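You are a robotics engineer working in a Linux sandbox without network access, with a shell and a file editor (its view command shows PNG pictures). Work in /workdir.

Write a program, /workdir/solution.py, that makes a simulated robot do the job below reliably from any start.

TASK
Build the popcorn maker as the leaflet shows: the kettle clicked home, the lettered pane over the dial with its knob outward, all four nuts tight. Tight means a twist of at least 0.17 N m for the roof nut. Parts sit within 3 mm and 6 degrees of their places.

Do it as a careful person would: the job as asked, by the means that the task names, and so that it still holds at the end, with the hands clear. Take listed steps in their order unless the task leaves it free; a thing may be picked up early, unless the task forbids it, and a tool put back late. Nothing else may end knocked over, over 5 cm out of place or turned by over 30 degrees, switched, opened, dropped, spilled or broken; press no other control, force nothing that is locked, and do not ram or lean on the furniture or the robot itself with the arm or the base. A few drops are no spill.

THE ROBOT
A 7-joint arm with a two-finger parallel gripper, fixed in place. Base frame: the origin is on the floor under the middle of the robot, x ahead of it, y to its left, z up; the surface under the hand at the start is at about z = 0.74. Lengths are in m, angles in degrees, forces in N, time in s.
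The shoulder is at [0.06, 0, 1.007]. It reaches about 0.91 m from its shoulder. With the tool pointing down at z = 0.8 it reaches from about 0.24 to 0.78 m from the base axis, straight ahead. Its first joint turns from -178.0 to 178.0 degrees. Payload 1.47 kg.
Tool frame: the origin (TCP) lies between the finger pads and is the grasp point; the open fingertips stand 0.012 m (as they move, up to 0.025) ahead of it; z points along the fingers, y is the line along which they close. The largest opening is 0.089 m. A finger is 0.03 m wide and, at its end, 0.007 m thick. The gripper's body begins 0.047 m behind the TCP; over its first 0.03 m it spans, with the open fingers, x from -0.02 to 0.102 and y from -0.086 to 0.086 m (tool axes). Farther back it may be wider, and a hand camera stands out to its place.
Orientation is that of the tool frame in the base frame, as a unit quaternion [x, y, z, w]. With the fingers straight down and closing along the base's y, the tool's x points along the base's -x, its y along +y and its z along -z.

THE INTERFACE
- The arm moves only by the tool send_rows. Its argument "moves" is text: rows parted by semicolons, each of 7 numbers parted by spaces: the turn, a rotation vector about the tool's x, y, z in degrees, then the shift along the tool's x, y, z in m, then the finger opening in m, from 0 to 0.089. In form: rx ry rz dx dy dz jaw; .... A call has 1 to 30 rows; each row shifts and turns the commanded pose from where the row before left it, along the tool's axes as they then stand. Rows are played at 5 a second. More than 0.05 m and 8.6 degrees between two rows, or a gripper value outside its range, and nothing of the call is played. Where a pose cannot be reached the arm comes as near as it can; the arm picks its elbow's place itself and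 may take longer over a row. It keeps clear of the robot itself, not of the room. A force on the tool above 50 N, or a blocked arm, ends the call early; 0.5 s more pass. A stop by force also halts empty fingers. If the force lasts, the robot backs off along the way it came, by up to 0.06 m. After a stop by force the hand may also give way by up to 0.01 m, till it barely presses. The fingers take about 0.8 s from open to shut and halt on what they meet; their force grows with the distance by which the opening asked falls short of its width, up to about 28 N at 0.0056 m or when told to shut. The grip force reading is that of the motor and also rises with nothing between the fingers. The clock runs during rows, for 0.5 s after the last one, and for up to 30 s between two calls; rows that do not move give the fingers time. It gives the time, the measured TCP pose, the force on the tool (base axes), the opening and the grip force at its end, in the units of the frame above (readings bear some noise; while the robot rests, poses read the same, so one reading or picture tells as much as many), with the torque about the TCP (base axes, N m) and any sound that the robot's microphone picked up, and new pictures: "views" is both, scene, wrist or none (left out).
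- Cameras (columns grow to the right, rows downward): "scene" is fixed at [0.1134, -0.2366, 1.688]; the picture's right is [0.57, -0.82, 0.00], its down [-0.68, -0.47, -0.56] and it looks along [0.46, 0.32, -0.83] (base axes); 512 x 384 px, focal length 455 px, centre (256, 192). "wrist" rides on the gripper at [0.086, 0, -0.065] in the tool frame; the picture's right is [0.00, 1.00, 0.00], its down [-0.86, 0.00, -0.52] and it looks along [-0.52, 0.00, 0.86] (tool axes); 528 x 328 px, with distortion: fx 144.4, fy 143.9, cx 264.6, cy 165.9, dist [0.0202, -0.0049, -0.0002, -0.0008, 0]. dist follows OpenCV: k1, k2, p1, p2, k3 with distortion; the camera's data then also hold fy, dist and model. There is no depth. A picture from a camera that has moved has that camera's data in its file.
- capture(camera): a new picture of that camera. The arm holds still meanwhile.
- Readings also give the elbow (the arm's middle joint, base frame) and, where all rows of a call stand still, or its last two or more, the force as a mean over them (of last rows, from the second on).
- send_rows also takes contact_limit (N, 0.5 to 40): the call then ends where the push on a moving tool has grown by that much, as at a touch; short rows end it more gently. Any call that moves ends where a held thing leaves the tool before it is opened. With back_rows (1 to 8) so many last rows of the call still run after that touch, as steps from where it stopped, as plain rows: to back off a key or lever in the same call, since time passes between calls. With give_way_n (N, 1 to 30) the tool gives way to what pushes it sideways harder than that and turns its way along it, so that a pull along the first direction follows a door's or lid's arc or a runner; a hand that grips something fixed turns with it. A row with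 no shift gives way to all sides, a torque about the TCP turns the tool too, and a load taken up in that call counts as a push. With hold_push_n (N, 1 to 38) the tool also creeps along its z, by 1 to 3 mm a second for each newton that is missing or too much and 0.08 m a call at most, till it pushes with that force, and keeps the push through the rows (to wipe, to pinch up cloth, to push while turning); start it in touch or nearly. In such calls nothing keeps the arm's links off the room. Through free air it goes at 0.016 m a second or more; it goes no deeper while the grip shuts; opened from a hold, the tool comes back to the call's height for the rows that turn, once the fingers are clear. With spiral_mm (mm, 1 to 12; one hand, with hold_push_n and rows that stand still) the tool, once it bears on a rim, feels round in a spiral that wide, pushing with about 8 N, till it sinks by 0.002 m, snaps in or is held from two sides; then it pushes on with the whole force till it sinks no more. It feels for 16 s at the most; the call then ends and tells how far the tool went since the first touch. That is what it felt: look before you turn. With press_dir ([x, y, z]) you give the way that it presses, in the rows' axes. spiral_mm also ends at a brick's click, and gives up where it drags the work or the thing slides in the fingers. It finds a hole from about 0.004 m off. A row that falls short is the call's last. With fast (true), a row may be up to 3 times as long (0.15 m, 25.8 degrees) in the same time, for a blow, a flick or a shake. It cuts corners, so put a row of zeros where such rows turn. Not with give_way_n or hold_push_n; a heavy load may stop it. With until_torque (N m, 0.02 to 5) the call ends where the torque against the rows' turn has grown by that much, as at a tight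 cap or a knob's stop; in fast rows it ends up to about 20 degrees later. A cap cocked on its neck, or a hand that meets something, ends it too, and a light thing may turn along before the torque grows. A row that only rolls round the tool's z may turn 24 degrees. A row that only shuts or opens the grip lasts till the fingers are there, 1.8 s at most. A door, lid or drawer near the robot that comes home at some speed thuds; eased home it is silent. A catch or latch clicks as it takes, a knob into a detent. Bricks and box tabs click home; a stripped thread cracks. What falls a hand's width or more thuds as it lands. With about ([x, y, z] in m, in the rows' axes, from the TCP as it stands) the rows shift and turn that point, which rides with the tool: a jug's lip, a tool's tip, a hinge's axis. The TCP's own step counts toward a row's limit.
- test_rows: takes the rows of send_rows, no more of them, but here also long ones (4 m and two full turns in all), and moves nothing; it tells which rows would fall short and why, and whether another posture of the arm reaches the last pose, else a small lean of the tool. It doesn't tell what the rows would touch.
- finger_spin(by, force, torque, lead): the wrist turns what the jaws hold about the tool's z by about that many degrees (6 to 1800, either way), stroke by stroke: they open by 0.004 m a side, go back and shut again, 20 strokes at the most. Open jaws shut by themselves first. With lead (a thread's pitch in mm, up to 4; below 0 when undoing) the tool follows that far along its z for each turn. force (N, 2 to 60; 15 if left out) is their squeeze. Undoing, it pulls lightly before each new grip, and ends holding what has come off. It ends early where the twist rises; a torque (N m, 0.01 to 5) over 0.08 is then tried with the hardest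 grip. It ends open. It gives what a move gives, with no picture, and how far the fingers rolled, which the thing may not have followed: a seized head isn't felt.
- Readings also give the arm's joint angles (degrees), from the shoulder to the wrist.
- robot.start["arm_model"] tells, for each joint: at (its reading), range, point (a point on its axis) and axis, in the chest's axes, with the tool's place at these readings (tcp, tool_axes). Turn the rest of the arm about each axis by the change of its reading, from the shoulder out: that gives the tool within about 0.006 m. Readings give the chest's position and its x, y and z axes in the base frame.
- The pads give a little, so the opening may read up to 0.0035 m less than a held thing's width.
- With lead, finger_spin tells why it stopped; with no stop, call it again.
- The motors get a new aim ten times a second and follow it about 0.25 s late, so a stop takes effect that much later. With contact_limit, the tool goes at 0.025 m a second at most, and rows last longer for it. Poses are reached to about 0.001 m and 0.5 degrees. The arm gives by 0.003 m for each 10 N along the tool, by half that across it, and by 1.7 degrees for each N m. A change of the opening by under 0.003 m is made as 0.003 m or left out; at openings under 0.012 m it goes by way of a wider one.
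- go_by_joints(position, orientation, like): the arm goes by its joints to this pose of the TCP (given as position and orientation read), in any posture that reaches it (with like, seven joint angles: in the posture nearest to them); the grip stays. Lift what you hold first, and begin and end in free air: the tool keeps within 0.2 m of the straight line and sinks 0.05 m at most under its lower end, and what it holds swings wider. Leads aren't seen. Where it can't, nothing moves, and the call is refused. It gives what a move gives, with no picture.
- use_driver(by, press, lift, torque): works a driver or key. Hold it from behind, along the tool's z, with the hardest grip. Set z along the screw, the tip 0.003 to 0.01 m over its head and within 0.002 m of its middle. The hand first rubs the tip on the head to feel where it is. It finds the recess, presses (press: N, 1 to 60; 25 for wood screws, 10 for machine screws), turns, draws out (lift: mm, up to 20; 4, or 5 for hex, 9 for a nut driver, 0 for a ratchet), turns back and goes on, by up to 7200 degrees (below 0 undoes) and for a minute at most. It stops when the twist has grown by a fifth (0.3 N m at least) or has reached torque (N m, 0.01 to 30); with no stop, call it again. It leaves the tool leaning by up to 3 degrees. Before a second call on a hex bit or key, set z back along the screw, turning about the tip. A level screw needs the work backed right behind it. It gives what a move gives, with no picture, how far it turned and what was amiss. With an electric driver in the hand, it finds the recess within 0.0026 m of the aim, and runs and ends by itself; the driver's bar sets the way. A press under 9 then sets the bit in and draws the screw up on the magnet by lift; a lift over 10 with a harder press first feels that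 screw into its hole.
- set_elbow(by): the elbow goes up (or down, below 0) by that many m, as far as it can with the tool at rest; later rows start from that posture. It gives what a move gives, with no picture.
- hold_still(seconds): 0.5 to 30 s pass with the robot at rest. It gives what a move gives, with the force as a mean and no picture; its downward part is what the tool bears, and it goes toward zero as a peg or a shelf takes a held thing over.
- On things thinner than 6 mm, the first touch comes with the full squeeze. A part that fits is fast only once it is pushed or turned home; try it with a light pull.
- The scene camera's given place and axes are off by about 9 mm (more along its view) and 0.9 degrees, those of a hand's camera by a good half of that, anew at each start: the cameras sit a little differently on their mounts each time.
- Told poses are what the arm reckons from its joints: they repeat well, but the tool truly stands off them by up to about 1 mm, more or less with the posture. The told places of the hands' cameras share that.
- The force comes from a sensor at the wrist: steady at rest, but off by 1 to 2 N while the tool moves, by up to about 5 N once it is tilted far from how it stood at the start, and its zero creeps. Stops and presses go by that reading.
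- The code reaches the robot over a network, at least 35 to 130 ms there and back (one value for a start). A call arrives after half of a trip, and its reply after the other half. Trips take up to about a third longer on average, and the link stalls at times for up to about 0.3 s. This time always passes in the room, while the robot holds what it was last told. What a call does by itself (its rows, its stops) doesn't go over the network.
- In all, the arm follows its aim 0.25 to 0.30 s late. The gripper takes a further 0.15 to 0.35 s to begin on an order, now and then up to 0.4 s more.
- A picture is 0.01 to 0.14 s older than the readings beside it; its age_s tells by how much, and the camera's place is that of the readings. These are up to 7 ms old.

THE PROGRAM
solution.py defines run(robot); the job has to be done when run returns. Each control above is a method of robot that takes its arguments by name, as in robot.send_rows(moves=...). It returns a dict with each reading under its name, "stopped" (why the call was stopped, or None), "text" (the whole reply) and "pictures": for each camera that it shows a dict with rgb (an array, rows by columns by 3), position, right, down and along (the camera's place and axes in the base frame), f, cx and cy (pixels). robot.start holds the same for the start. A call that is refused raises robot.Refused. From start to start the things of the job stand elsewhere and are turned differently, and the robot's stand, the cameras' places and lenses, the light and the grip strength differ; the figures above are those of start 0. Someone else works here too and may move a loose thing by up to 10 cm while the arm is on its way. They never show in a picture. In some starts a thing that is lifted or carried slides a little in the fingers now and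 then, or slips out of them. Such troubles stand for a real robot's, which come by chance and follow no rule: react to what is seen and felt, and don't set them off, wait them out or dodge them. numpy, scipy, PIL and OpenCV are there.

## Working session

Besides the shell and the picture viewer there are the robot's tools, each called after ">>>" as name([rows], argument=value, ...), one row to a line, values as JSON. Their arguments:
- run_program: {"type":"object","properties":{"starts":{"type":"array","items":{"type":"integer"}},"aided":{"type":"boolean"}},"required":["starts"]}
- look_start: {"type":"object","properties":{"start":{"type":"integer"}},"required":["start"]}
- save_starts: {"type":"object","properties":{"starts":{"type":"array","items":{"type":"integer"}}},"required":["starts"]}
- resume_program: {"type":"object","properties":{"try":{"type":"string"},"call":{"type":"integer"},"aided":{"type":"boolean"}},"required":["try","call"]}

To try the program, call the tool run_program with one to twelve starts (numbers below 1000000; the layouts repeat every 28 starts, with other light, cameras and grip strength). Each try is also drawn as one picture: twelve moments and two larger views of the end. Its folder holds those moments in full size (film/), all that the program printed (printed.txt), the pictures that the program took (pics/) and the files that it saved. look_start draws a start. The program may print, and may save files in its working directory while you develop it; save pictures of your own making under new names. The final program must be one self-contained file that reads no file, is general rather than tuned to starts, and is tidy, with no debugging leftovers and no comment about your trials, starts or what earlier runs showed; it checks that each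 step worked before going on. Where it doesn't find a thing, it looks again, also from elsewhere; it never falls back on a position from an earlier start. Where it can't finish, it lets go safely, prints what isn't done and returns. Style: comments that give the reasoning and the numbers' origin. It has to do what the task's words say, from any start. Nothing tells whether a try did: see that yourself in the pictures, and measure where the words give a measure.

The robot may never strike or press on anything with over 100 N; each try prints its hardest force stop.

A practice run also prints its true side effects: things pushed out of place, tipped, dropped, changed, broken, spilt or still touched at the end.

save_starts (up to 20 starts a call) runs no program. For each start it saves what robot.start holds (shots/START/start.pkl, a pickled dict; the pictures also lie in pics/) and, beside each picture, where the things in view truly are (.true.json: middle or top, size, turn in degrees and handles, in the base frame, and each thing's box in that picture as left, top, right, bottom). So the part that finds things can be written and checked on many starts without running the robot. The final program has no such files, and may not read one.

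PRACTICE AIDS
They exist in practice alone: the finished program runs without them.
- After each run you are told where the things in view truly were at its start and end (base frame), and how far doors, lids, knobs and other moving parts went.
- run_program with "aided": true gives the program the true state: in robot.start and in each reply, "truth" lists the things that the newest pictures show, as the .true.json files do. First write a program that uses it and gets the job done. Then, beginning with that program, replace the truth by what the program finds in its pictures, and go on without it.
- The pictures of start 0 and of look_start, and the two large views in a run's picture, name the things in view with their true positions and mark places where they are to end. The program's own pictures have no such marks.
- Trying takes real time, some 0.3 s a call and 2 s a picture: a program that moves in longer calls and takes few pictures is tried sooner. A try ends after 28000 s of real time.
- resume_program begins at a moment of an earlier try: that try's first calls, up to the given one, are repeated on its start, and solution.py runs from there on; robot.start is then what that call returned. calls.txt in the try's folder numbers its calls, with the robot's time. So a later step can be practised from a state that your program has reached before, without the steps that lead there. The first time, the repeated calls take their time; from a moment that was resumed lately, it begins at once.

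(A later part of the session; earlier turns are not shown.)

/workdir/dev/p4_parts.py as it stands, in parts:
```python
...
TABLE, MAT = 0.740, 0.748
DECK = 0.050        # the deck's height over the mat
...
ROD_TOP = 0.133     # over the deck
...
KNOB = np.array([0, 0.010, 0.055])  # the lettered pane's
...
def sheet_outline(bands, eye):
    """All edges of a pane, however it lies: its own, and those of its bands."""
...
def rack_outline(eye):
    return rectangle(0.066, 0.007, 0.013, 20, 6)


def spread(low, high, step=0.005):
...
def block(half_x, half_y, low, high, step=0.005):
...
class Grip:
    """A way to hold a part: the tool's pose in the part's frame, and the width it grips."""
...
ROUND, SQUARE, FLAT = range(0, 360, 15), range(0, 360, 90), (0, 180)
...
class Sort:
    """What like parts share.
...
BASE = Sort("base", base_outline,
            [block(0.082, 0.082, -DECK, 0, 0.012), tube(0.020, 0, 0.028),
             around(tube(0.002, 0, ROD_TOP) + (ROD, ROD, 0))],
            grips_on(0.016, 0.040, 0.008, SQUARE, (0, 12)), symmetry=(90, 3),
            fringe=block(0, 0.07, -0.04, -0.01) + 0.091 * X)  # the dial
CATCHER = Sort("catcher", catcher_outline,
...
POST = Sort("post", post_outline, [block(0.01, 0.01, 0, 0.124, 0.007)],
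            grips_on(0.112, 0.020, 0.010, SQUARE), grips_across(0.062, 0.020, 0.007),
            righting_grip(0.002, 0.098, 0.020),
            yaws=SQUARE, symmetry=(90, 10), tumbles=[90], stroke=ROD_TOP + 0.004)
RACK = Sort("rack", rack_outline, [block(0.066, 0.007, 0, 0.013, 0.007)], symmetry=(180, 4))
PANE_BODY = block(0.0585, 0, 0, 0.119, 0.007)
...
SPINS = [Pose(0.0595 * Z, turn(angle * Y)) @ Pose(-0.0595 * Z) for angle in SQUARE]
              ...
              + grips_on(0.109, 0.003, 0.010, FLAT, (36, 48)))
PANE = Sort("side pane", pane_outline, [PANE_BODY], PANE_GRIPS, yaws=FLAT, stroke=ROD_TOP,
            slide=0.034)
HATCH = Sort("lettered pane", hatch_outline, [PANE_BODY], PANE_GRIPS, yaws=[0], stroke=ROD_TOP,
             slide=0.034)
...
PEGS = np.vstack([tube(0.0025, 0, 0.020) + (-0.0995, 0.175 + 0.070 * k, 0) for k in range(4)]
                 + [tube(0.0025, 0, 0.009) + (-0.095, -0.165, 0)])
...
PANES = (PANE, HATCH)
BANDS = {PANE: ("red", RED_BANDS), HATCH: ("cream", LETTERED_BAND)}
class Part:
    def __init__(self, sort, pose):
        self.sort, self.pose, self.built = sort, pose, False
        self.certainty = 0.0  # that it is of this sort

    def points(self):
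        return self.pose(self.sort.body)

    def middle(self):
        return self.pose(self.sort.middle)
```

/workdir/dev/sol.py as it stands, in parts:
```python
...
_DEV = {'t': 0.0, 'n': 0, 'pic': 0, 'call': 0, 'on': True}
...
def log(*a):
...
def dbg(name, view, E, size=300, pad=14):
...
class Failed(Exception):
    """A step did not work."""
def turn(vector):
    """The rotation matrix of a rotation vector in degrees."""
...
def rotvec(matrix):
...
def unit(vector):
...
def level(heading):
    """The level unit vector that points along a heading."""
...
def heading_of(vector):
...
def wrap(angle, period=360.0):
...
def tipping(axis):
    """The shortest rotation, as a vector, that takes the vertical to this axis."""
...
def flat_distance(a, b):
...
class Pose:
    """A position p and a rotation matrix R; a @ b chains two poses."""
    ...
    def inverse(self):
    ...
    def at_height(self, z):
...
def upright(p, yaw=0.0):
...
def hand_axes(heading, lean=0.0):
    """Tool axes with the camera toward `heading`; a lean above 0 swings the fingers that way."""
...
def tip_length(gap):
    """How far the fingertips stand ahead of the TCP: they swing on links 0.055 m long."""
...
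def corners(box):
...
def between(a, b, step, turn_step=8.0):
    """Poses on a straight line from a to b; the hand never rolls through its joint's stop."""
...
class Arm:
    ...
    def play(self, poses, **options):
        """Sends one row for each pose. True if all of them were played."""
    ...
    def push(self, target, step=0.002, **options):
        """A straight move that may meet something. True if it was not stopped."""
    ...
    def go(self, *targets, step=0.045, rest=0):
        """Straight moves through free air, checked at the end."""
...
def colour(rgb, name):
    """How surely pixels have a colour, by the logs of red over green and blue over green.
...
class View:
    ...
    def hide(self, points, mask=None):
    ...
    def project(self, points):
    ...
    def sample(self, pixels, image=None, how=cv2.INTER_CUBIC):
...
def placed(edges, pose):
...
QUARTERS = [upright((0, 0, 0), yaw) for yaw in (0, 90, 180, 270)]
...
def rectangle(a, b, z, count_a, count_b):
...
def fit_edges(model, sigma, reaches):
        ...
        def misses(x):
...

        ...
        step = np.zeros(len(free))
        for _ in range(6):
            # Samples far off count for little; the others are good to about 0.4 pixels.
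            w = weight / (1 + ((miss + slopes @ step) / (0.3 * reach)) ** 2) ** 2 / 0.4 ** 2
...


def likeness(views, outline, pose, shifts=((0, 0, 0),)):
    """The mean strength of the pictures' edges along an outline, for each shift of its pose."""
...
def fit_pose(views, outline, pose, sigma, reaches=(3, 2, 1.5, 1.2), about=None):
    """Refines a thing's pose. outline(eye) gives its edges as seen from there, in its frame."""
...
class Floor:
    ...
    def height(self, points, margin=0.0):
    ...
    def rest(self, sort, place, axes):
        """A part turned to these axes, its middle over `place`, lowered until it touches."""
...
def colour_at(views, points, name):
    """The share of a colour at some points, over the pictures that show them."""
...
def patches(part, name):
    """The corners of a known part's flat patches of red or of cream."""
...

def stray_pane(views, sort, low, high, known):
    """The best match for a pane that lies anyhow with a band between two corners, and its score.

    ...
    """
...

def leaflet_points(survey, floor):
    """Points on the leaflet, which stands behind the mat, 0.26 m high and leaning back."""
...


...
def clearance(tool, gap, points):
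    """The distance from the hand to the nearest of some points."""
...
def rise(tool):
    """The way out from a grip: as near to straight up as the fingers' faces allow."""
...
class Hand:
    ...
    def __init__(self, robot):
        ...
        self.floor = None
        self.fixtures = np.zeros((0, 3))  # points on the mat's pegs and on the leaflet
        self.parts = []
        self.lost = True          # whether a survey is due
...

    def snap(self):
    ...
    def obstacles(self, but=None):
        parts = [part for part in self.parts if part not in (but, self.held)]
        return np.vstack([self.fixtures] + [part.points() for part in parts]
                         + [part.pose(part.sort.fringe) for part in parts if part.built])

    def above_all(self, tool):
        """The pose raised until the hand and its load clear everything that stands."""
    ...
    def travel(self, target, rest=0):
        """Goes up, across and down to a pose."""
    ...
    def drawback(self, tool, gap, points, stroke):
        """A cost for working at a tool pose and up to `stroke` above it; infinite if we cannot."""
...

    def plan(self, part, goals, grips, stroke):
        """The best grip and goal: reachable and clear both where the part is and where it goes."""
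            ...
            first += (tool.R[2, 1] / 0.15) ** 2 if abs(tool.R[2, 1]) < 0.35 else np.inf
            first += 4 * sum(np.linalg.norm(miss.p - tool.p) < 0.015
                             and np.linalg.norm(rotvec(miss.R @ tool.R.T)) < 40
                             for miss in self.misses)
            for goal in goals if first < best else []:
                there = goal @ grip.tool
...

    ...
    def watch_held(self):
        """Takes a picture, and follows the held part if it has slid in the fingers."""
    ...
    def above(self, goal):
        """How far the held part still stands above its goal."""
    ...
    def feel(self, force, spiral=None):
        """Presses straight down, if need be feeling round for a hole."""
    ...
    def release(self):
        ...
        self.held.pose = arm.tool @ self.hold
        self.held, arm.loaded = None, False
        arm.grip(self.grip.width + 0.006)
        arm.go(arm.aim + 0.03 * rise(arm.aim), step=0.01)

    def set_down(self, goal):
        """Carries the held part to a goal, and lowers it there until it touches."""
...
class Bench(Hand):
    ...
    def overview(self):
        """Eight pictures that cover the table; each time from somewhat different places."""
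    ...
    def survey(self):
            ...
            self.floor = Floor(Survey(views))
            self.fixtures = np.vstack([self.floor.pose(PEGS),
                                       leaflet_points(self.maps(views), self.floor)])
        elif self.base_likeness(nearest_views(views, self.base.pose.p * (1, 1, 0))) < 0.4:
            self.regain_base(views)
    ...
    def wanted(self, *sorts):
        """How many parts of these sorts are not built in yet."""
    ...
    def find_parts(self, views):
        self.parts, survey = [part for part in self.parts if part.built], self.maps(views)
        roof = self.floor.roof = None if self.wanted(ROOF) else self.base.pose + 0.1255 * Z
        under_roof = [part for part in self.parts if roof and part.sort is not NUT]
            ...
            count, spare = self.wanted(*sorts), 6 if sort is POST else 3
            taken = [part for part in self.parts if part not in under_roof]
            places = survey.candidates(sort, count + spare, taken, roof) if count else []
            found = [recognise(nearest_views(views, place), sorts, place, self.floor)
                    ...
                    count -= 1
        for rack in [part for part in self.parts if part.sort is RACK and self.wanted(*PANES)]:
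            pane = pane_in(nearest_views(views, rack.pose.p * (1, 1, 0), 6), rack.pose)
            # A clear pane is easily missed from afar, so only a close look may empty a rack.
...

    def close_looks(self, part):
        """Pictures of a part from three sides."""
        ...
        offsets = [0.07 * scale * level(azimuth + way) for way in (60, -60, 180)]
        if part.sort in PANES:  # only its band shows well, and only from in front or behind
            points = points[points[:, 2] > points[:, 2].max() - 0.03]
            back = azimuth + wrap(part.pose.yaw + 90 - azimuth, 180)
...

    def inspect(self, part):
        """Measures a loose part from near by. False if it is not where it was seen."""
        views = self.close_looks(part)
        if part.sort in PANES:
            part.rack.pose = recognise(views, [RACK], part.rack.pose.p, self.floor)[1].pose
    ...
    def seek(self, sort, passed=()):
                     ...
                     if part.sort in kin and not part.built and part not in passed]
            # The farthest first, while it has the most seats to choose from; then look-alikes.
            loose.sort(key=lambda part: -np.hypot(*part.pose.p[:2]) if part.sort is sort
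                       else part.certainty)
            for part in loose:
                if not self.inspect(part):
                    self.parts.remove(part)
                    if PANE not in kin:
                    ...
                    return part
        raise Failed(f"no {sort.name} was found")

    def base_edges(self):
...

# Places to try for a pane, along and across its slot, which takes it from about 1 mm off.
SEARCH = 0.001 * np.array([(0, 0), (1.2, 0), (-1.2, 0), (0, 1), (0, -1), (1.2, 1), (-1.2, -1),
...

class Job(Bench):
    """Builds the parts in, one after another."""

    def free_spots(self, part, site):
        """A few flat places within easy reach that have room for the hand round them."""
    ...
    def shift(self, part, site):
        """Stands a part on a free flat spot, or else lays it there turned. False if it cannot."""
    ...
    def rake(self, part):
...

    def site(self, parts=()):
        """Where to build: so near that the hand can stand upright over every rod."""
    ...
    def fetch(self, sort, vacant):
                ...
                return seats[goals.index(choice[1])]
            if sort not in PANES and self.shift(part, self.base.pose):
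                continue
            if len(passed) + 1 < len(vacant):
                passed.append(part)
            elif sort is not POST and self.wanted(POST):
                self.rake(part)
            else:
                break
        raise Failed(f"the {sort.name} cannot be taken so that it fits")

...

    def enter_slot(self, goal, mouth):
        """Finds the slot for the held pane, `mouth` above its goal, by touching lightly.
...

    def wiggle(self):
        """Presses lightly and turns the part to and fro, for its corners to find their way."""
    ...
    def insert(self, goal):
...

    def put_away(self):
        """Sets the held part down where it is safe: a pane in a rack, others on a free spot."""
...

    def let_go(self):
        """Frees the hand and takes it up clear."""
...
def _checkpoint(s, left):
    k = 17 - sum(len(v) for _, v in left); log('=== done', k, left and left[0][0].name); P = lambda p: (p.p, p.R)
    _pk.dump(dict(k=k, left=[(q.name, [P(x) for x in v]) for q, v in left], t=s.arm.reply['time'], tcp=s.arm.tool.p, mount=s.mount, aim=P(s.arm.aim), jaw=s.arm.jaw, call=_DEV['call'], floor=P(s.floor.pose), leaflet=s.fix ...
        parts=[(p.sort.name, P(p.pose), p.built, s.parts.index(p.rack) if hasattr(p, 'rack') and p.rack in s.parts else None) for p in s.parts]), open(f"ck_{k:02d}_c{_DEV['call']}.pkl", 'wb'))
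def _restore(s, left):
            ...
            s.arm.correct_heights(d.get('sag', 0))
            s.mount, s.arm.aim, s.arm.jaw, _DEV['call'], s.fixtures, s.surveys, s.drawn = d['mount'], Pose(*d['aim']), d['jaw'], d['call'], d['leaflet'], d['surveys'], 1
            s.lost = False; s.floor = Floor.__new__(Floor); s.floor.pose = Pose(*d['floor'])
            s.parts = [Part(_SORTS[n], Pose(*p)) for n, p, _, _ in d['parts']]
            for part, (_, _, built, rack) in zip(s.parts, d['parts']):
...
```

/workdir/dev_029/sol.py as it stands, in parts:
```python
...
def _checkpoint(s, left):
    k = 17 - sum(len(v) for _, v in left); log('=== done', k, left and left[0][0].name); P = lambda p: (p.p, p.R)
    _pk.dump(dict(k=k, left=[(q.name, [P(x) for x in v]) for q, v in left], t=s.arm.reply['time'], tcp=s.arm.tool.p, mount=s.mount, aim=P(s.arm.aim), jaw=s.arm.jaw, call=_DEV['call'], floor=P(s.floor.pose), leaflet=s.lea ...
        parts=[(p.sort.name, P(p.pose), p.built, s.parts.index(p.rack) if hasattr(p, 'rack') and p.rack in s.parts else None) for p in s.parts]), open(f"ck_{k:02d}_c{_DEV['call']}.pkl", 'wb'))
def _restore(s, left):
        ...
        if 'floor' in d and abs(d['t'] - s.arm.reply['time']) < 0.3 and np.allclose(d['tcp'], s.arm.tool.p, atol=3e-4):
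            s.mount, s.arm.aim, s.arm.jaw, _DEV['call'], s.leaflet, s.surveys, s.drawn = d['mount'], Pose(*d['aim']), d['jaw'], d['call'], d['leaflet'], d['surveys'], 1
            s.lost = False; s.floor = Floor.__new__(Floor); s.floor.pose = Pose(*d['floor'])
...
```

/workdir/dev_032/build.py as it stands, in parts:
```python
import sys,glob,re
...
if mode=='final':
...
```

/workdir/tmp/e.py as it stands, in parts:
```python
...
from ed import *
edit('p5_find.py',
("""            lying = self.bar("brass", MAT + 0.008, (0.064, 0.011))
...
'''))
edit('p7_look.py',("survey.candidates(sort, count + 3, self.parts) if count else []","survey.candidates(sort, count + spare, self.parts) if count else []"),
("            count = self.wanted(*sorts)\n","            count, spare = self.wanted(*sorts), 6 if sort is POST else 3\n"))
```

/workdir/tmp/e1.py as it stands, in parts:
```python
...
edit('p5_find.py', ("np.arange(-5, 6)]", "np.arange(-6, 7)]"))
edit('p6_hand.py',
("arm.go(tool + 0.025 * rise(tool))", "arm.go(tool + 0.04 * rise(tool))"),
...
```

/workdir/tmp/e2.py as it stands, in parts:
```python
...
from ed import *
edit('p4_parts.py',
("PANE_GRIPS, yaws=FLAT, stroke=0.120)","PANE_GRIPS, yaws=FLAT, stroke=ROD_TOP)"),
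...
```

View /workdir/tmp/b.png

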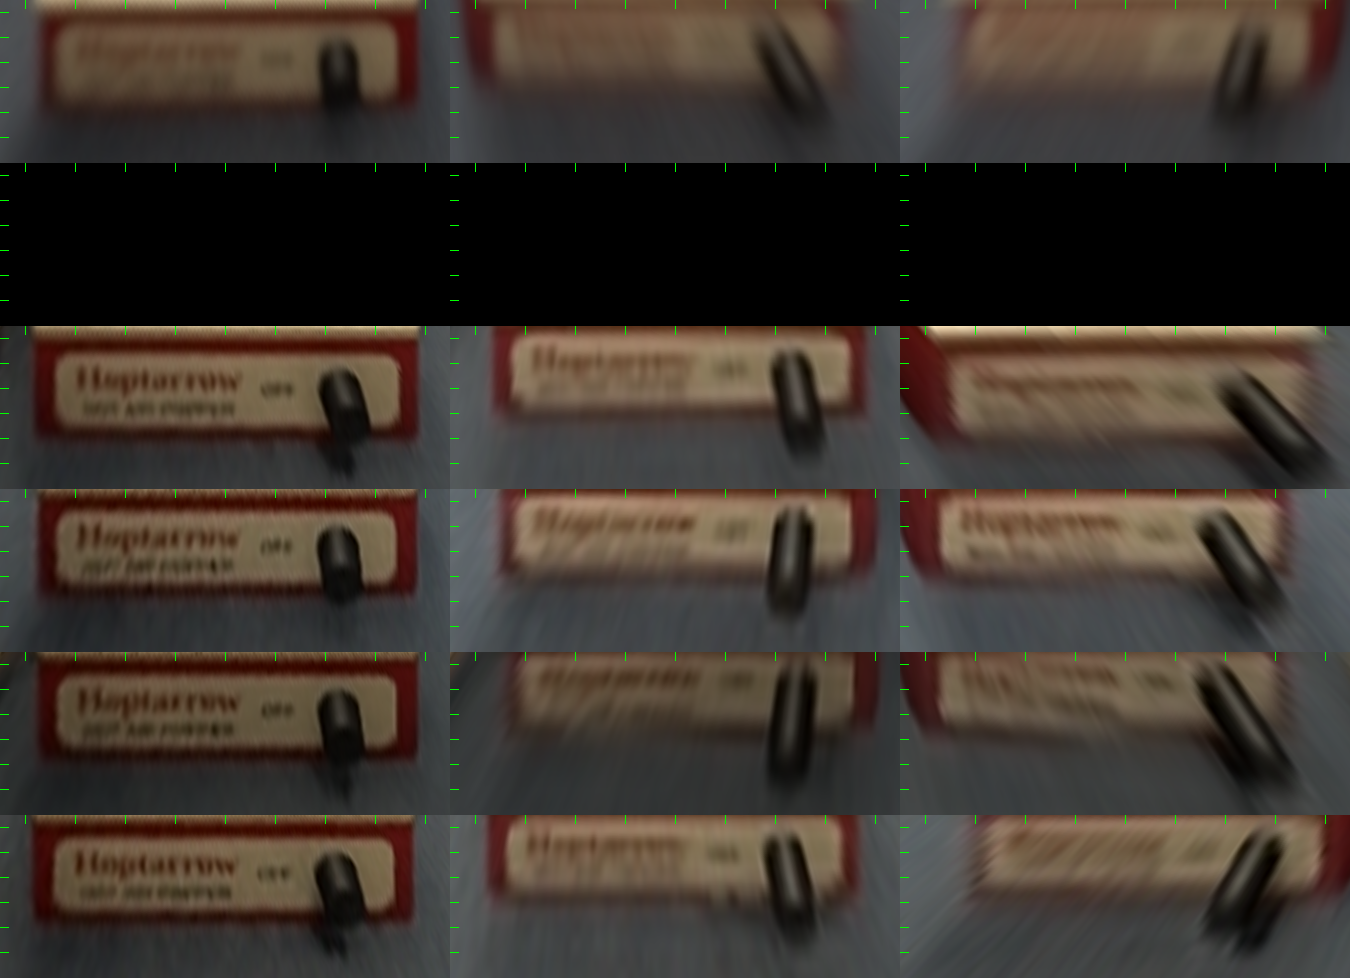

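```bash
cd /workdir; python3 - <<'E'
import sys; sys.path.insert(0,'dev')
from ed import *
edit('p4_parts.py',
('''    return rectangle(0.066, 0.007, 0.013, 20, 6)''','''    return rectangle(0.065, 0.0072, 0.016, 20, 6)'''),
('''[block(0.066, 0.007, 0, 0.013, 0.007)]''','''[block(0.065, 0.007, 0, 0.016, 0.007)]'''),
('''            fringe=block(0, 0.07, -0.04, -0.01) + 0.091 * X)  # the dial''','''            fringe=block(0.005, 0.010, -0.036, -0.016) + (0.087, 0.046, 0))  # the dial'''),
('''PANE = Sort("side pane"''','''# For a pane that has fallen: on an edge, or on a corner, by which it can be turned.
EDGE_GRIPS = [Grip((along, 0, 0.119), 0.003, 0.020, yaw, lean)
              for along in (0, -0.03, 0.03) for yaw in FLAT for lean in (0, -25, 25)]
CORNER_GRIPS = [Grip((0.0585 * end, 0, 0.119), 0.003, 0.034, 90 + 90 * end * way, 45 * way)
                for end in (-1, 1) for way in (-1, 1)]
PANE = Sort("side pane"'''),
('''        self.certainty = 0.0  # that it is of this sort
''','''        self.certainty = 0.0  # that it is of this sort
        self.rack = None      # the rack in which it stands, if it is a pane and upright
'''),
('''    def middle(self):
        return self.pose(self.sort.middle)
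''','''    def middle(self):
        return self.pose(self.sort.middle)

    def astray(self):
        return self.sort in PANES and not (self.built or self.rack)
'''))
span('p5_find.py','def stray_pane(','def leaflet_points(','''def band_poses(views, sort, low, high, hidden):
    """Poses of a pane, best first, at which its bands cover their colour between two corners.

    Random poses are hung on spots that have the colour in all pictures, and the best of them
    are shaken, ever more gently. Also gives the function that rates such poses.
    """
    name, bands = BANDS[sort]
    rng, maps = np.random.default_rng(0), []
    for view in views:
        free = view.free.copy()
        for patch in hidden:
            view.hide(patch, free)
        maps.append(np.dstack([colour(view.rgb, name) * free, free]).astype(np.float32))

    def tint(points):
        seen = sum(view.sample(view.project(points), image, cv2.INTER_LINEAR)
                   for view, image in zip(views, maps))
        return seen[..., 0] / (seen[..., 1] + 0.7)  # what few pictures show counts for less

    middle = np.mean(bands[0]) * Z
    inside, margin = ([(x, 0, z) for x in np.linspace(inset - 0.0516, 0.0516 - inset, 6)
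                       for a, b in bands for z in (a + inset, b - inset)]
                      for inset in (0.003, -0.005))

    def rate(places, axes):
        seen = tint(places[:, None] + (inside + margin - middle) @ axes.transpose(0, 2, 1))
        return seen[:, :len(inside)].mean(1) - 0.7 * seen[:, len(inside):].mean(1)

    spots = rng.uniform(low, high, (700, 700, 3))
    spots = spots.reshape(-1, 3)[np.argsort(-tint(spots).ravel())[:800]]
    axes = Rotation.from_quat(rng.normal(size=(20000, 4))).as_matrix()
    places = rng.choice(spots, 20000) + axes[:, :, 0] * rng.uniform(-0.04, 0.04, (20000, 1))
    best = np.argsort(-rate(places, axes))[:60]
    for size in np.geomspace(1, 0.04, 14):
        # A band fixes all but the roll about its own length, so that is shaken most.
        shakes = rng.normal(size=(60, 60, 6)) * size * (0.012, 0.006, 0.006, 50, 8, 8)
        shakes[:, 0] = 0
        places = np.vstack(places[best, None] + shakes[..., :3] @ axes[best].transpose(0, 2, 1))
        turns = Rotation.from_rotvec(np.vstack(shakes[..., 3:]), degrees=True).as_matrix()
        axes = np.repeat(axes[best], 60, 0) @ turns
        scores = rate(places, axes)
        best = scores.reshape(60, 60).argmax(1) + 60 * np.arange(60)
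    # One band alone does not tell to which side of it the pane lies.
    poses = [Pose(places[each], axes[each] @ turn(flip * X)) @ Pose(-middle)
             for each in best[np.argsort(-scores[best])] for flip in (0, 180)]
    return poses, lambda pose: max(0, rate(pose(middle)[None], pose.R[None])[0])


def stray_pane(views, sort, low, high, hidden):
    """The best match, and its score, for a pane that lies anyhow between two corners."""
    poses, cover = band_poses(views, sort, low, high, hidden)
    outline, results, tried = functools.partial(sheet_outline, BANDS[sort][1]), [], []
    for pose in poses:
        middle = pose(sort.middle)
        if (len(tried) == 10 or pose(sort.body)[:, 2].min() < TABLE - 0.015
                or any(np.linalg.norm(middle - other) < 0.012 for other in tried)):
            continue
        tried.append(middle)
        for reaches in ((5, 4, 3, 2), (2, 1.5, 1.2)):
            shifts = np.outer(np.arange(-0.012, 0.0121, 0.001), pose.R[:, 0])
            pose = pose + shifts[likeness(views, outline, pose, shifts).argmax()]
            pose, _ = fit_pose(views, outline, pose, (0.003, 0.003, 0.003, 5, 5, 5), reaches,
                               about=Pose(middle))
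        knob = [colour_at(views, (pose @ side)([KNOB]), "red") for side in QUARTERS[::2]]
        score = np.sqrt(cover(pose) * max(0, likeness(views, outline, pose)[0]))
        if sort is HATCH:
            score *= min(1, 0.6 + max(knob))
        elif pose.tilt > 90:  # its two ends are alike
            pose = pose @ SPINS[2]
        results.append((score, Part(sort, pose @ QUARTERS[2 * np.argmax(knob)])))
    log('   stray', sort.name, [round(float(r[0]), 2) for r in sorted(results, key=by_score)])  #dev
    return min(results, key=by_score, default=(0, None))


''')
edit('p6_hand.py',
('''        self.fixtures = np.zeros((0, 3))  # points on the mat's pegs and on the leaflet
''','''        self.pegs = self.leaflet = np.zeros((0, 3))  # points on them
'''),
('''        return np.vstack([self.fixtures] + [part.points() for part in parts]''','''        return np.vstack([self.pegs, self.leaflet] + [part.points() for part in parts]'''),
('''    def plan(self, part, goals, grips, stroke):''','''    def path_cost(self, tools, gap, points):
        """The worst drawback along some poses, given a clear way down to them and up again."""
        worst = 0
        for tool in tools:
            worst = max(worst, self.drawback(tool, gap, points, 0.03))
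            if worst == np.inf:
                return worst
        shafts = [tool + z * Z for tool in (tools[0], tools[-1]) for z in (0.03, 0.06, 0.1)]
        return worst if all(clearance(tool, gap, points) > 0.003 for tool in shafts) else np.inf

    def mishandled(self, tool):
        """How often a grip at about this pose has gone wrong."""
        return sum(np.linalg.norm(miss.p - tool.p) < 0.015
                   and np.linalg.norm(rotvec(miss.R @ tool.R.T)) < 40 for miss in self.misses)

    def plan(self, part, goals, grips, stroke):'''),
('''            first += 4 * sum(np.linalg.norm(miss.p - tool.p) < 0.015
                             and np.linalg.norm(rotvec(miss.R @ tool.R.T)) < 40
                             for miss in self.misses)
''','''            first += 4 * self.mishandled(tool)
'''))
edit('p7_look.py',
('''            self.fixtures = np.vstack([self.floor.pose(PEGS),
                                       leaflet_points(self.maps(views), self.floor)])
''','''            self.pegs = self.floor.pose(PEGS)
            self.leaflet = leaflet_points(self.maps(views), self.floor)
'''),
('''        self.parts, survey = [part for part in self.parts if part.built], self.maps(views)
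''','''        self.parts = [part for part in self.parts if part.built or part.astray()]
        survey = self.maps(views)
'''),
('''            taken = [part for part in self.parts if part not in under_roof]
''','''            taken = [part for part in self.parts if not (part in under_roof or part.astray())]
'''),
('''        for rack in [part for part in self.parts if part.sort is RACK and self.wanted(*PANES)]:
''','''        for rack in self.free_racks(0.004, 0.012) if self.wanted(*PANES) else []:
'''),
('''    def close_looks(self, part):''','''    def free_racks(self, aside, height, but=None):
        """The racks with no pane so near to the slot's sides, up to a height."""
        panes = [part for part in self.parts if part.sort in PANES and part is not but]
        return [rack for rack in self.parts if rack.sort is RACK
                and not any((np.abs(rack.pose.inverse()(pane.points())) < (0.065, aside, height))
                            .all(1).any() for pane in panes)]

    def close_looks(self, part):'''),
('''        if part.sort in PANES:  # only its band shows well, and only from in front or behind
''','''        if part.astray():
            offsets = [0.11 * level(azimuth + way) for way in (36, 108, 180, -108, -36)]
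        elif part.sort in PANES:  # only its band shows well, and only from in front or behind
'''),
('''    def inspect(self, part):
        """Measures a loose part from near by. False if it is not where it was seen."""
        views = self.close_looks(part)
''','''    def spot(self, pane, views, reach):
        """Finds a fallen pane in pictures, within reach of where it is thought to be."""
        hidden = [patch for part in self.parts if part is not pane
                  for patch in patches(part, BANDS[pane.sort][0])]
        low, high = ([*(pane.middle()[:2] + way * np.array(reach)), z]
                     for way, z in ((-1, TABLE), (1, MAT + DECK + ROD_TOP + 0.01)))
        score, seen = stray_pane(views, pane.sort, low, high,
                                 hidden + [self.leaflet] * bool(len(self.leaflet)))
        log('spot', pane.sort.name, seen and (seen.middle(), seen.pose), round(score, 2))  #dev
        for v in views[-5:] if seen else []: dbg('stray', v, placed(sheet_outline(BANDS[pane.sort][1], seen.pose.inverse()(v.camera.p)), seen.pose))  #dev
        if score > 0.25:
            pane.pose = seen.pose
        return score

    def trace(self, pane):
        """Closes in on a fallen pane. False if it is nowhere about."""
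        if not pane.certainty:
            # It may have struck the others; and their bands must not be taken for its own.
            for other in [part for part in self.parts if part.rack and not part.built]:
                if not self.inspect(other):
                    self.parts.remove(other)
        views = []
        for _ in range(3):
            thought = pane.middle()
            views = views[-5:] + self.close_looks(pane)
            score = self.spot(pane, views, (0.2, 0.2))
            if np.linalg.norm(pane.middle() - thought) < 0.04:
                break
        pane.certainty = float(score > 0.35)
        return score > 0.35

    def inspect(self, part):
        """Measures a loose part from near by. False if it is not where it was seen."""
        if part.astray():
            return self.trace(part)
        views = self.close_looks(part)
'''),
('''            # The farthest first, while it has the most seats to choose from; then look-alikes.
            loose.sort(key=lambda part: -np.hypot(*part.pose.p[:2]) if part.sort is sort
                       else part.certainty)
            for part in loose:
                if not self.inspect(part):
''','''            # First a fallen pane, which may be in the way; then the farthest part, while it has
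            # the most seats to choose from; then look-alikes.
            loose.sort(key=lambda part: -np.hypot(*part.pose.p[:2]) - part.astray()
                       if part.sort is sort else part.certainty)
            for part in loose:
                if part not in self.parts:
                    continue
                if not self.inspect(part):
'''),
('''        raise Failed(f"no {sort.name} was found")
''','''        if sort in PANES:  # it is in no rack, so it may lie anywhere
            views, pane = self.overview(), Part(sort, self.floor.pose)
            self.spot(pane, views, self.floor.HALF + (0.16, 0.1))
            self.parts.append(pane)
            if self.trace(pane):
                return pane
            self.parts.remove(pane)
        raise Failed(f"no {sort.name} was found")
'''))
# split the job
s=open('dev/p8_job.py').read()
def cut(a,b):
    global s
    i=s.index(a); j=s.index(b,i); t=s[i:j]; s=s[:i]+s[j:]; return t
search=cut('# Places to try for a pane','\nclass Job')
movers=cut('    def free_spots','    def site(')
slot=cut('    def enter_slot','    def wiggle')
cut('    def put_away','    def let_go')
s=s.replace('class Job(Bench)','class Job(Mover)')
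s=s.replace('''            if sort not in PANES and self.shift(part, self.base.pose):
                continue
''','''            if self.retrieve(part) if sort in PANES else self.shift(part, self.base.pose):
                continue
''').replace('''            elif sort is not POST and self.wanted(POST):
                self.rake(part)
            else:
                break
''','''            elif sort is not POST and self.wanted(POST):
                self.rake(part)
            else:
                break
''').replace('''            if len(passed) + 1 < len(vacant):
''','''            if self.draw_out(part):
                continue
            if len(passed) + 1 < len(vacant):
''').replace('for _ in range(6):\n            part = self.seek','for _ in range(8):\n            part = self.seek')
s=s.replace('''        self.held, arm.loaded = None, False
        arm.grip(min''','''        if self.held and self.held.sort in PANES:  # it lies somewhere below
            self.held.pose = upright(arm.tool.p * (1, 1, 0) + MAT * Z)
            self.held.rack, self.held.certainty = None, 0.0
        self.held, arm.loaded = None, False
        arm.grip(min''')
s=s.replace('leaflet=s.fixtures','leaflet=s.leaflet').replace("s.fixtures, s.surveys","s.leaflet, s.surveys").replace("if hasattr(p, 'rack') and p.rack in s.parts","if p.rack in s.parts")
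s=s.replace("s.floor.pose = Pose(*d['floor'])\n","s.floor.pose = Pose(*d['floor']); s.pegs = s.floor.pose(PEGS); s.leaflet = s.leaflet[s.leaflet[:, 0] > 0.7]\n")
open('dev/p8_job.py','w').write(s)
new='''# ---------------------------------------------------------------------------- moving things

'''+search+'''# A pane in a rack on one corner, with its lower edge resting on the slot's far end. The slot
# is too short for a pane's long edge, but a corner finds it from 0.008 m off.
COCKED = Pose(-0.047 * X, turn(-8.6 * Y)) @ Pose(0.0585 * X)
LYING = Pose(0.0015 * Z, turn(90 * Z) @ turn(90 * X))  # a pane flat, with its top toward x


def raised(pose, angle):
    """A pane that lies or leans, hinged up about its bottom edge."""
    return pose @ Pose(R=turn(-np.sign(pose.R[2, 1]) * angle * X))


def under_edge(pose, grip, gap, angle, pitch, depth):
    """The tool's pose with the top edge of a pane resting on its lower pad, `depth` from the tip.

    The pane is raised by `angle`, and the fingers lie as the pane would if raised by `pitch`.
    """
    side = np.sign(pose.R[2, 1])
    edge = raised(pose, angle)(grip.spot - 0.0015 * side * Y)
    pad = (tip_length(gap) - depth) * Z - gap / 2 * side * grip.tool.R[1, 1] * Y
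    axes = raised(pose, pitch).R @ grip.tool.R
    return Pose(edge - axes @ pad, axes)


def swept(pose, angle, points):
    """Whether a pane would meet some points as it is raised by an angle."""
    x, y, z = pose.inverse()(points).T
    y = y * np.sign(pose.R[2, 1])
    return ((np.abs(x) < 0.0585) & (y > 0.005) & (np.hypot(y, z) < 0.119)
            & (np.degrees(np.arctan2(y, z)) < angle)).any()


def covered(pose, points):
    """Which points lie under or over a pane that lies about flat."""
    return (np.abs(pose.inverse()(points) - PANE.middle) < (0.057, 0.012, 0.058)).all(1)


class Mover(Bench):
    """Brings parts that lie badly to where the hand can take them well."""

'''+movers+slot+'''    def stand_for(self, pane, tool, others):
        """The cheapest way to park a pane with the tool at a pose in its frame.

        Gives the cost, the pose in a rack, and the quarter turn with which it stands there.
        """
        choices = [(np.inf, None, None)]
        for rack, end, face, spin in itertools.product(self.free_racks(0.015, 0.2, but=pane),
                                                       QUARTERS[::2], QUARTERS[::2], SPINS):
            if (spin @ tool).tilt > 120:
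                stand = rack.pose @ end @ COCKED @ face
                turns = 1 - (abs(spin.R[2, 2]) if pane.sort is PANE else spin.R[2, 2])
                cost = self.drawback(stand @ spin @ tool, 0.009, others, 0.05) + 5 * turns
                choices.append((cost, stand, spin))
        return min(choices, key=lambda choice: choice[0])

    def park(self):
        """Stands the held pane in a rack, as near to the right way up as the hand can."""
        arm, pane = self.arm, self.held
        _, stand, spin = self.stand_for(pane, self.hold.inverse(), self.obstacles())
        if stand is None:
            raise Failed(f"no rack can take the {pane.sort.name}")
        self.hold = self.hold @ spin.inverse()
        log('park', stand, stand @ self.hold.inverse())  #dev
        # How low it hangs from the fingers is felt first, on the rim beside the slot.
        rim = stand @ Pose(0.0048 * Y) @ self.hold.inverse() + RACK.height * Z
        self.travel(rim + pane.sort.slide * Z)
        if (arm.push(rim + -0.02 * Z, contact_limit=2)
                or not self.enter_slot(stand, self.above(stand))):
            raise Failed(f"the {pane.sort.name} does not go into a rack")
        arm.push(arm.aim + -RACK.height * Z, contact_limit=2)
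        self.hold, pane.rack = self.hold @ spin, None
        self.release()

    def put_away(self):
        """Sets the held part down where it is safe: a pane in a rack, others on a free spot."""
        arm, part = self.arm, self.held
        arm.push(self.above_all(arm.aim), step=0.005, contact_limit=10)
        if part.sort in PANES:
            return self.park()
        self.watch_held()
        goals = [self.floor.rest(part.sort, spot, turn(yaw * Z))
                 for spot in self.free_spots(part, self.base.pose) for yaw in ROUND]
        others, gap = self.obstacles(), self.grip.width + 0.006
        self.set_down(min(goals, key=lambda goal: self.drawback(goal @ self.hold.inverse(), gap,
                                                                others, 0.03)))
        self.release()

    def berths(self, pane):
        """Poses in which a pane lies flat with its bottom edge at the base or the mat's edge."""
        walls = [self.base.pose @ quarter @ Pose((BASE.radius, 0, -DECK)) for quarter in QUARTERS]
        walls += [self.floor.pose @ quarter @ Pose((half, 0, TABLE - MAT))
                  for quarter, half in zip(QUARTERS, [*self.floor.HALF] * 2)]
        berths = []
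        for wall, reach in zip(walls, [0.04] * 4 + [0.38, 0.09] * 2):
            nearest = np.clip(wall.inverse()(pane.middle())[1], -reach, reach)
            berths += [wall @ Pose(along * Y) @ LYING for along in nearest + spread(-0.04, 0.04, 0.02)
                       if abs(along) <= reach]
        return berths

    def scoops(self, pose, grip):
        """Ways to get the lower finger under a pane's top edge and raise it into the grip.

        Each is a cost, an opening, the tool's poses, and whether the pane must be backed.
        """
        for pitch, depth in itertools.product((20, 35, 45, 55), (0.011, 0.007, 0.0035)):
            gap = 0.013 + (depth + 0.004) * np.tan(np.radians(pitch))
            stages = [(pitch * share, pitch, depth + 0.002) for share in np.linspace(0, 1, 7)]
            path = [under_edge(pose, grip, gap, *stage)
                    for stage in [(0, pitch, depth), *stages[1:], (pitch, pitch, 0.022)]]
            path[:1] = [path[0] + out * pose.R[:, 2] for out in (0.018, -0.002)]
            yield pitch / 30 + 0.012 / depth, gap, path, pitch

    def prise_path(self, berth, grip):
        """The tool's poses for pushing a flat pane to a wall and hinging it up there.

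        At first only friction lifts the edge, so the fingers stand almost upright. They lean
        back as it rises, and once they lie along it the edge slides in between them.
        """
        stages = [(angle, 82, 0.0004) for angle in range(0, 25, 4)]
        stages += [(30, 76, 0.001), (36, 70, 0.003), (44, 62, 0.006), (52, 54, 0.012),
                   (52, 52, 0.022)]
        path = [under_edge(berth, grip, 0.030, *stage) for stage in stages]
        return [pose + 0.0015 * Z for pose in path]

    def take_up(self, pane, grip, pose):
        """Shuts the fingers on the edge of a pane that they have raised to a pose, and lifts it."""
        arm = self.arm
        arm.grip(0)
        if not 0.001 < arm.gap < 0.006:
            raise Failed(f"the fingers missed the {pane.sort.name}")
        self.misses.pop()
        self.held, self.grip, self.hold, self.sighted = pane, grip, grip.tool.inverse(), None
        arm.loaded = True
        arm.push(arm.aim + 0.05 * Z, step=0.005, contact_limit=8)

    def scoop(self, pane, grip, gap, path):
        arm = self.arm
        self.misses.append(path[1])
        arm.jaw = gap
        self.travel(path[0] + 0.025 * Z)
        if not arm.push(path[0], contact_limit=2):
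            arm.go(arm.aim + 0.001 * Z)
        # Whatever stops one of these moves has only come sooner than thought.
        for pose, last in zip(path[1:], path):
            arm.push(Pose(arm.aim.p + pose.p - last.p, pose.R), step=0.004, contact_limit=5)
        _DEV['tag'] = 'scooped'; self.snap()  #dev
        self.take_up(pane, grip, None)

    def prise(self, pane, grip, path):
        arm, out = self.arm, pane.pose.R[:, 2]
        start = under_edge(pane.pose, grip, 0.030, 0, 82, 0.0004)
        start = Pose(start.p + 0.008 * out, path[0].R)
        self.misses.append(path[0])
        arm.jaw = 0.030
        self.travel(start + 0.025 * Z)
        arm.push(start + -0.004 * Z, contact_limit=2)
        if arm.push(path[0].at_height(arm.aim.p[2]) + -0.012 * out, contact_limit=5):
            raise Failed(f"the finger slid over the {pane.sort.name}")
        _DEV['tag'] = 'backed'; self.snap()  #dev
        path = [pose + (arm.aim.p - path[0].p) for pose in path]
        rows = [row for a, b in zip(path, path[1:7]) for row in between(a, b, 0.0025)]
        arm.play(rows, hold_push_n=3, press_dir=(-out @ arm.aim.R).tolist())
        _DEV['tag'] = 'prised'; self.snap()  #dev
        for pose, last in zip(path[7:], path[6:]):
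            arm.push(Pose(arm.aim.p + pose.p - last.p, pose.R), step=0.004, contact_limit=5)
        _DEV['tag'] = 'scooped'; self.snap()  #dev
        self.take_up(pane, grip, None)

    def retrieve(self, pane):
        """Takes up a pane that lies, leans or stands turned, and parks it. False if it cannot."""
        others, pose = self.obstacles(but=pane), pane.pose
        others = others[flat_distance(others, pane.middle()) < 0.4]
        best, choice, berths = np.inf, None, self.berths(pane)
        for spin, grip in itertools.product(SPINS, EDGE_GRIPS + CORNER_GRIPS):
            frame = pose @ spin
            tool = frame @ grip.tool
            ways = [(self.path_cost([tool + 0.045 * rise(tool), tool], 0.019, others)
                     + 4 * self.mishandled(tool), functools.partial(self.pick, pane, grip))]
            if grip in EDGE_GRIPS:
                ways += [(cost + self.path_cost(path[:2] + path[2::2], gap, others)
                          + 4 * self.mishandled(path[1]),
                          functools.partial(self.scoop, pane, grip, gap, path))
                         for cost, gap, path, pitch in self.scoops(frame, grip)
                         if abs(frame.R[2, 1]) > 0.2 and not swept(frame, pitch, others)]
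            for berth in berths if grip in EDGE_GRIPS[:6:3] else []:
                along, _, out = berth.inverse()(frame.p)
                if frame.R[:, 2] @ berth.R[:, 2] > 0.985 and abs(along) < 0.002 and abs(out) < 0.05:
                    berth = berth @ QUARTERS[2 * (frame.R[2, 1] < 0)]
                    path = self.prise_path(berth, grip)
                    start = path[0] + (out + 0.008) * berth.R[:, 2]
                    if not swept(berth, 52, others):
                        ways.append((6 + self.path_cost([start] + path[::2], 0.030, others),
                                     functools.partial(self.prise, pane, grip, path)))
            cost, way = min(ways, key=lambda way: way[0])
            if cost < best:
                cost += self.stand_for(pane, spin @ grip.tool, self.obstacles(but=pane))[0]
            if cost < best:
                best, choice = cost, (way, spin)
        log('retrieve', round(best, 2), choice and (choice[0].func.__name__, pose @ choice[1] @ choice[0].args[1].tool, choice[0].args[1].spot))  #dev
        if choice is None:
            return False
        pane.pose, pane.rack = pose @ choice[1], None
        choice[0]()
        self.hold = self.hold @ choice[1].inverse()
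        self.park()
        return True

    def drag(self, part, tool, gap, move):
        """Presses the fingertips on a part, and draws it along by a move in the level."""
        arm = self.arm
        log('drag', part.sort.name, tool, move @ tool)  #dev
        self.misses.append(tool)
        arm.jaw = gap
        self.travel(tool + 0.025 * Z)
        if arm.push(tool + -0.008 * Z, contact_limit=2):
            raise Failed(f"the {part.sort.name} is no longer where it was")
        end = (move @ tool).at_height(arm.aim.p[2])
        self.feel(4)
        for _ in range(2):  # a call has 30 rows at most
            rows = between(arm.aim, end.at_height(arm.aim.p[2]), 0.003, 2)[:30]
            arm.play(rows, hold_push_n=4, press_dir=(-arm.aim.R[2]).tolist())
        arm.go(arm.aim + 0.02 * Z, step=0.005)
        part.pose, part.rack = move @ part.pose, None

    def draw_out(self, part):
        """Drags a part that the fingers cannot get round to where they can. False if it cannot."""
        others = self.obstacles(but=part)
        others = others[flat_distance(others, part.middle()) < 0.4]
        plans = self.pane_drags(part, others) if part.sort in PANES else self.small_drags(part, others)
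        cost, *plan = min(plans, key=lambda plan: plan[0], default=[np.inf])
        log('draw_out', part.sort.name, round(cost, 2))  #dev
        if cost < np.inf:
            self.drag(part, *plan)
        return cost < np.inf

    def pane_drags(self, pane, others):
        """Ways to draw a lying pane to a wall, with the spread fingers on it to steer it."""
        middle, normal = pane.middle(), pane.pose.R[:, 1] * np.sign(pane.pose.R[2, 1])
        if normal[2] < 0.75:
            return
        flat = Pose(middle, turn(-tipping(normal)) @ pane.pose.R) @ Pose(-PANE.middle)
        under = self.floor.height(pane.points()).max()
        flat = flat.at_height(under + 0.0015)
        loose = others[~covered(flat, others) & ~covered(pane.pose, others)]
        # Both fingers must touch: on a slope they go side by side, low down.
        sloping = normal[2] < 0.995
        headings = heading_of(normal) + np.array(FLAT) if sloping else ROUND
        spot = middle + 0.03 * sloping * unit(normal * normal[2] - Z) + 0.0015 * normal
        for berth in self.berths(pane):
            grips = [grip for grip in EDGE_GRIPS[:6:3]
                     if self.path_cost([path[0] + 0.016 * berth.R[:, 2]] + path[::2], 0.030, others) < np.inf
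                     ] if False else [grip for grip in EDGE_GRIPS[:6:3] if self.can_prise(berth, grip, others)]
            goal = berth + 0.008 * berth.R[:, 2]
            yaw = wrap(goal.yaw - flat.yaw, 90)
            way = (goal(PANE.middle) - middle) * (1, 1, 0)
            moves = [upright(middle + share * way, share * yaw) @ Pose(-middle)
                     for share in np.linspace(0, 1, 8)]
            if (not grips or berth.p[2] > under + 0.004
                    or any(covered(move @ flat, loose).any() for move in moves)):
                continue
            for heading, lean in itertools.product(headings, (0, 20)):
                axes = hand_axes(heading, lean)
                tool = Pose(spot - axes @ (tip_length(0.06) * Z - 0.015 * bool(lean) * X), axes)
                yield (self.path_cost([tool, moves[-1] @ tool], 0.06, others)
                       + 30 * np.linalg.norm(way) + 4 * self.mishandled(tool), tool, 0.06, moves[-1])

    def can_prise(self, berth, grip, others):
        path = self.prise_path(berth, grip)
        return (not swept(berth, 52, others) and
                self.path_cost([path[0] + 0.016 * berth.R[:, 2]] + path[::2], 0.030, others) < np.inf)

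    def small_drags(self, part, others):
        """Ways to draw a part into the open by its top, with the lowest edge of the shut fingers."""
        points, middle, sort = part.points(), part.middle(), part.sort
        top = np.append(middle[:2], points[:, 2].max())
        tips = np.array([(x, y, tip_length(0)) for x in (-0.015, 0.015) for y in (-0.007, 0.007)])
        ways = []
        for length, heading in itertools.product((0.03, 0.06, 0.09), ROUND):
            track = middle + np.outer(spread(0.005, length), level(heading))
            room = [flat_distance(others, spot).min() for spot in (middle, *track)]
            if (min(room[1:]) > min(room[0], sort.radius + 0.004)
                    and self.floor.height(track).max() <= self.floor.height(middle)):
                ways.append((min(room[-1], 0.07) - 0.2 * length, Pose(length * level(heading))))
        for _, move in sorted(ways, key=by_score)[:3]:
            for heading, lean, roll in itertools.product(ROUND, (0, -25, 25, 45), (0, -35, 35)):
                axes = hand_axes(heading, lean) @ turn(roll * X)
                heights = tips @ axes[2]
                tool = Pose(top - axes @ tips[heights < heights.min() + 0.001].mean(0), axes)
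                yield (self.path_cost([tool, move @ tool], 0, others) + 4 * self.mishandled(tool),
                       tool, 0, move)


'''
open('dev/p7b_move.py','w').write(new)
E
python3 dev/build.py lib; ls dev/p[0-9]*.py; python3 - <<'E'
import sys; sys.path.insert(0,'/workdir/dev')
from sol import *
print(LYING.R.round(2), LYING([(0,0,.119)]), COCKED([(-.0585,0,0),(.0585,0,0)]))
for g in CORNER_GRIPS: print(g.spot, g.tool.p, g.tool.R[:,2].round(2), g.tool.R[:,0].round(2))
print([g.tool.R[:,2].round(2) for g in EDGE_GRIPS[:6:3]],[g.tool.R[1,1] for g in EDGE_GRIPS[:6:3]])
E
```

```text
dev/p1_head.py
dev/p2_arm.py
dev/p3_vision.py
dev/p4_parts.py
dev/p5_find.py
dev/p6_hand.py
dev/p7_look.py
dev/p7b_move.py
dev/p8_job.py
[[ 0. -0.  1.]
 [ 1.  0. -0.]
 [ 0.  1.  0.]] [[ 0.119  -0.      0.0015]] [[-0.047   0.      0.    ]
 [ 0.0687  0.      0.0175]]
[-0.0585  0.      0.119 ] [-0.0518 -0.      0.1123] [ 0.71 -0.   -0.71] [-0.71  0.   -0.71]
[-0.0585  0.      0.119 ] [-0.0518  0.      0.1123] [ 0.71  0.   -0.71] [0.71 0.   0.71]
[0.0585 0.     0.119 ] [0.0518 0.     0.1123] [-0.71  0.   -0.71] [ 0.71  0.   -0.71]
[0.0585 0.     0.119 ] [0.0518 0.     0.1123] [-0.71  0.   -0.71] [-0.71  0.    0.71]
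[array([ 0.,  0., -1.]), array([ 0.,  0., -1.])] [np.float64(-1.0), np.float64(1.0)]
```

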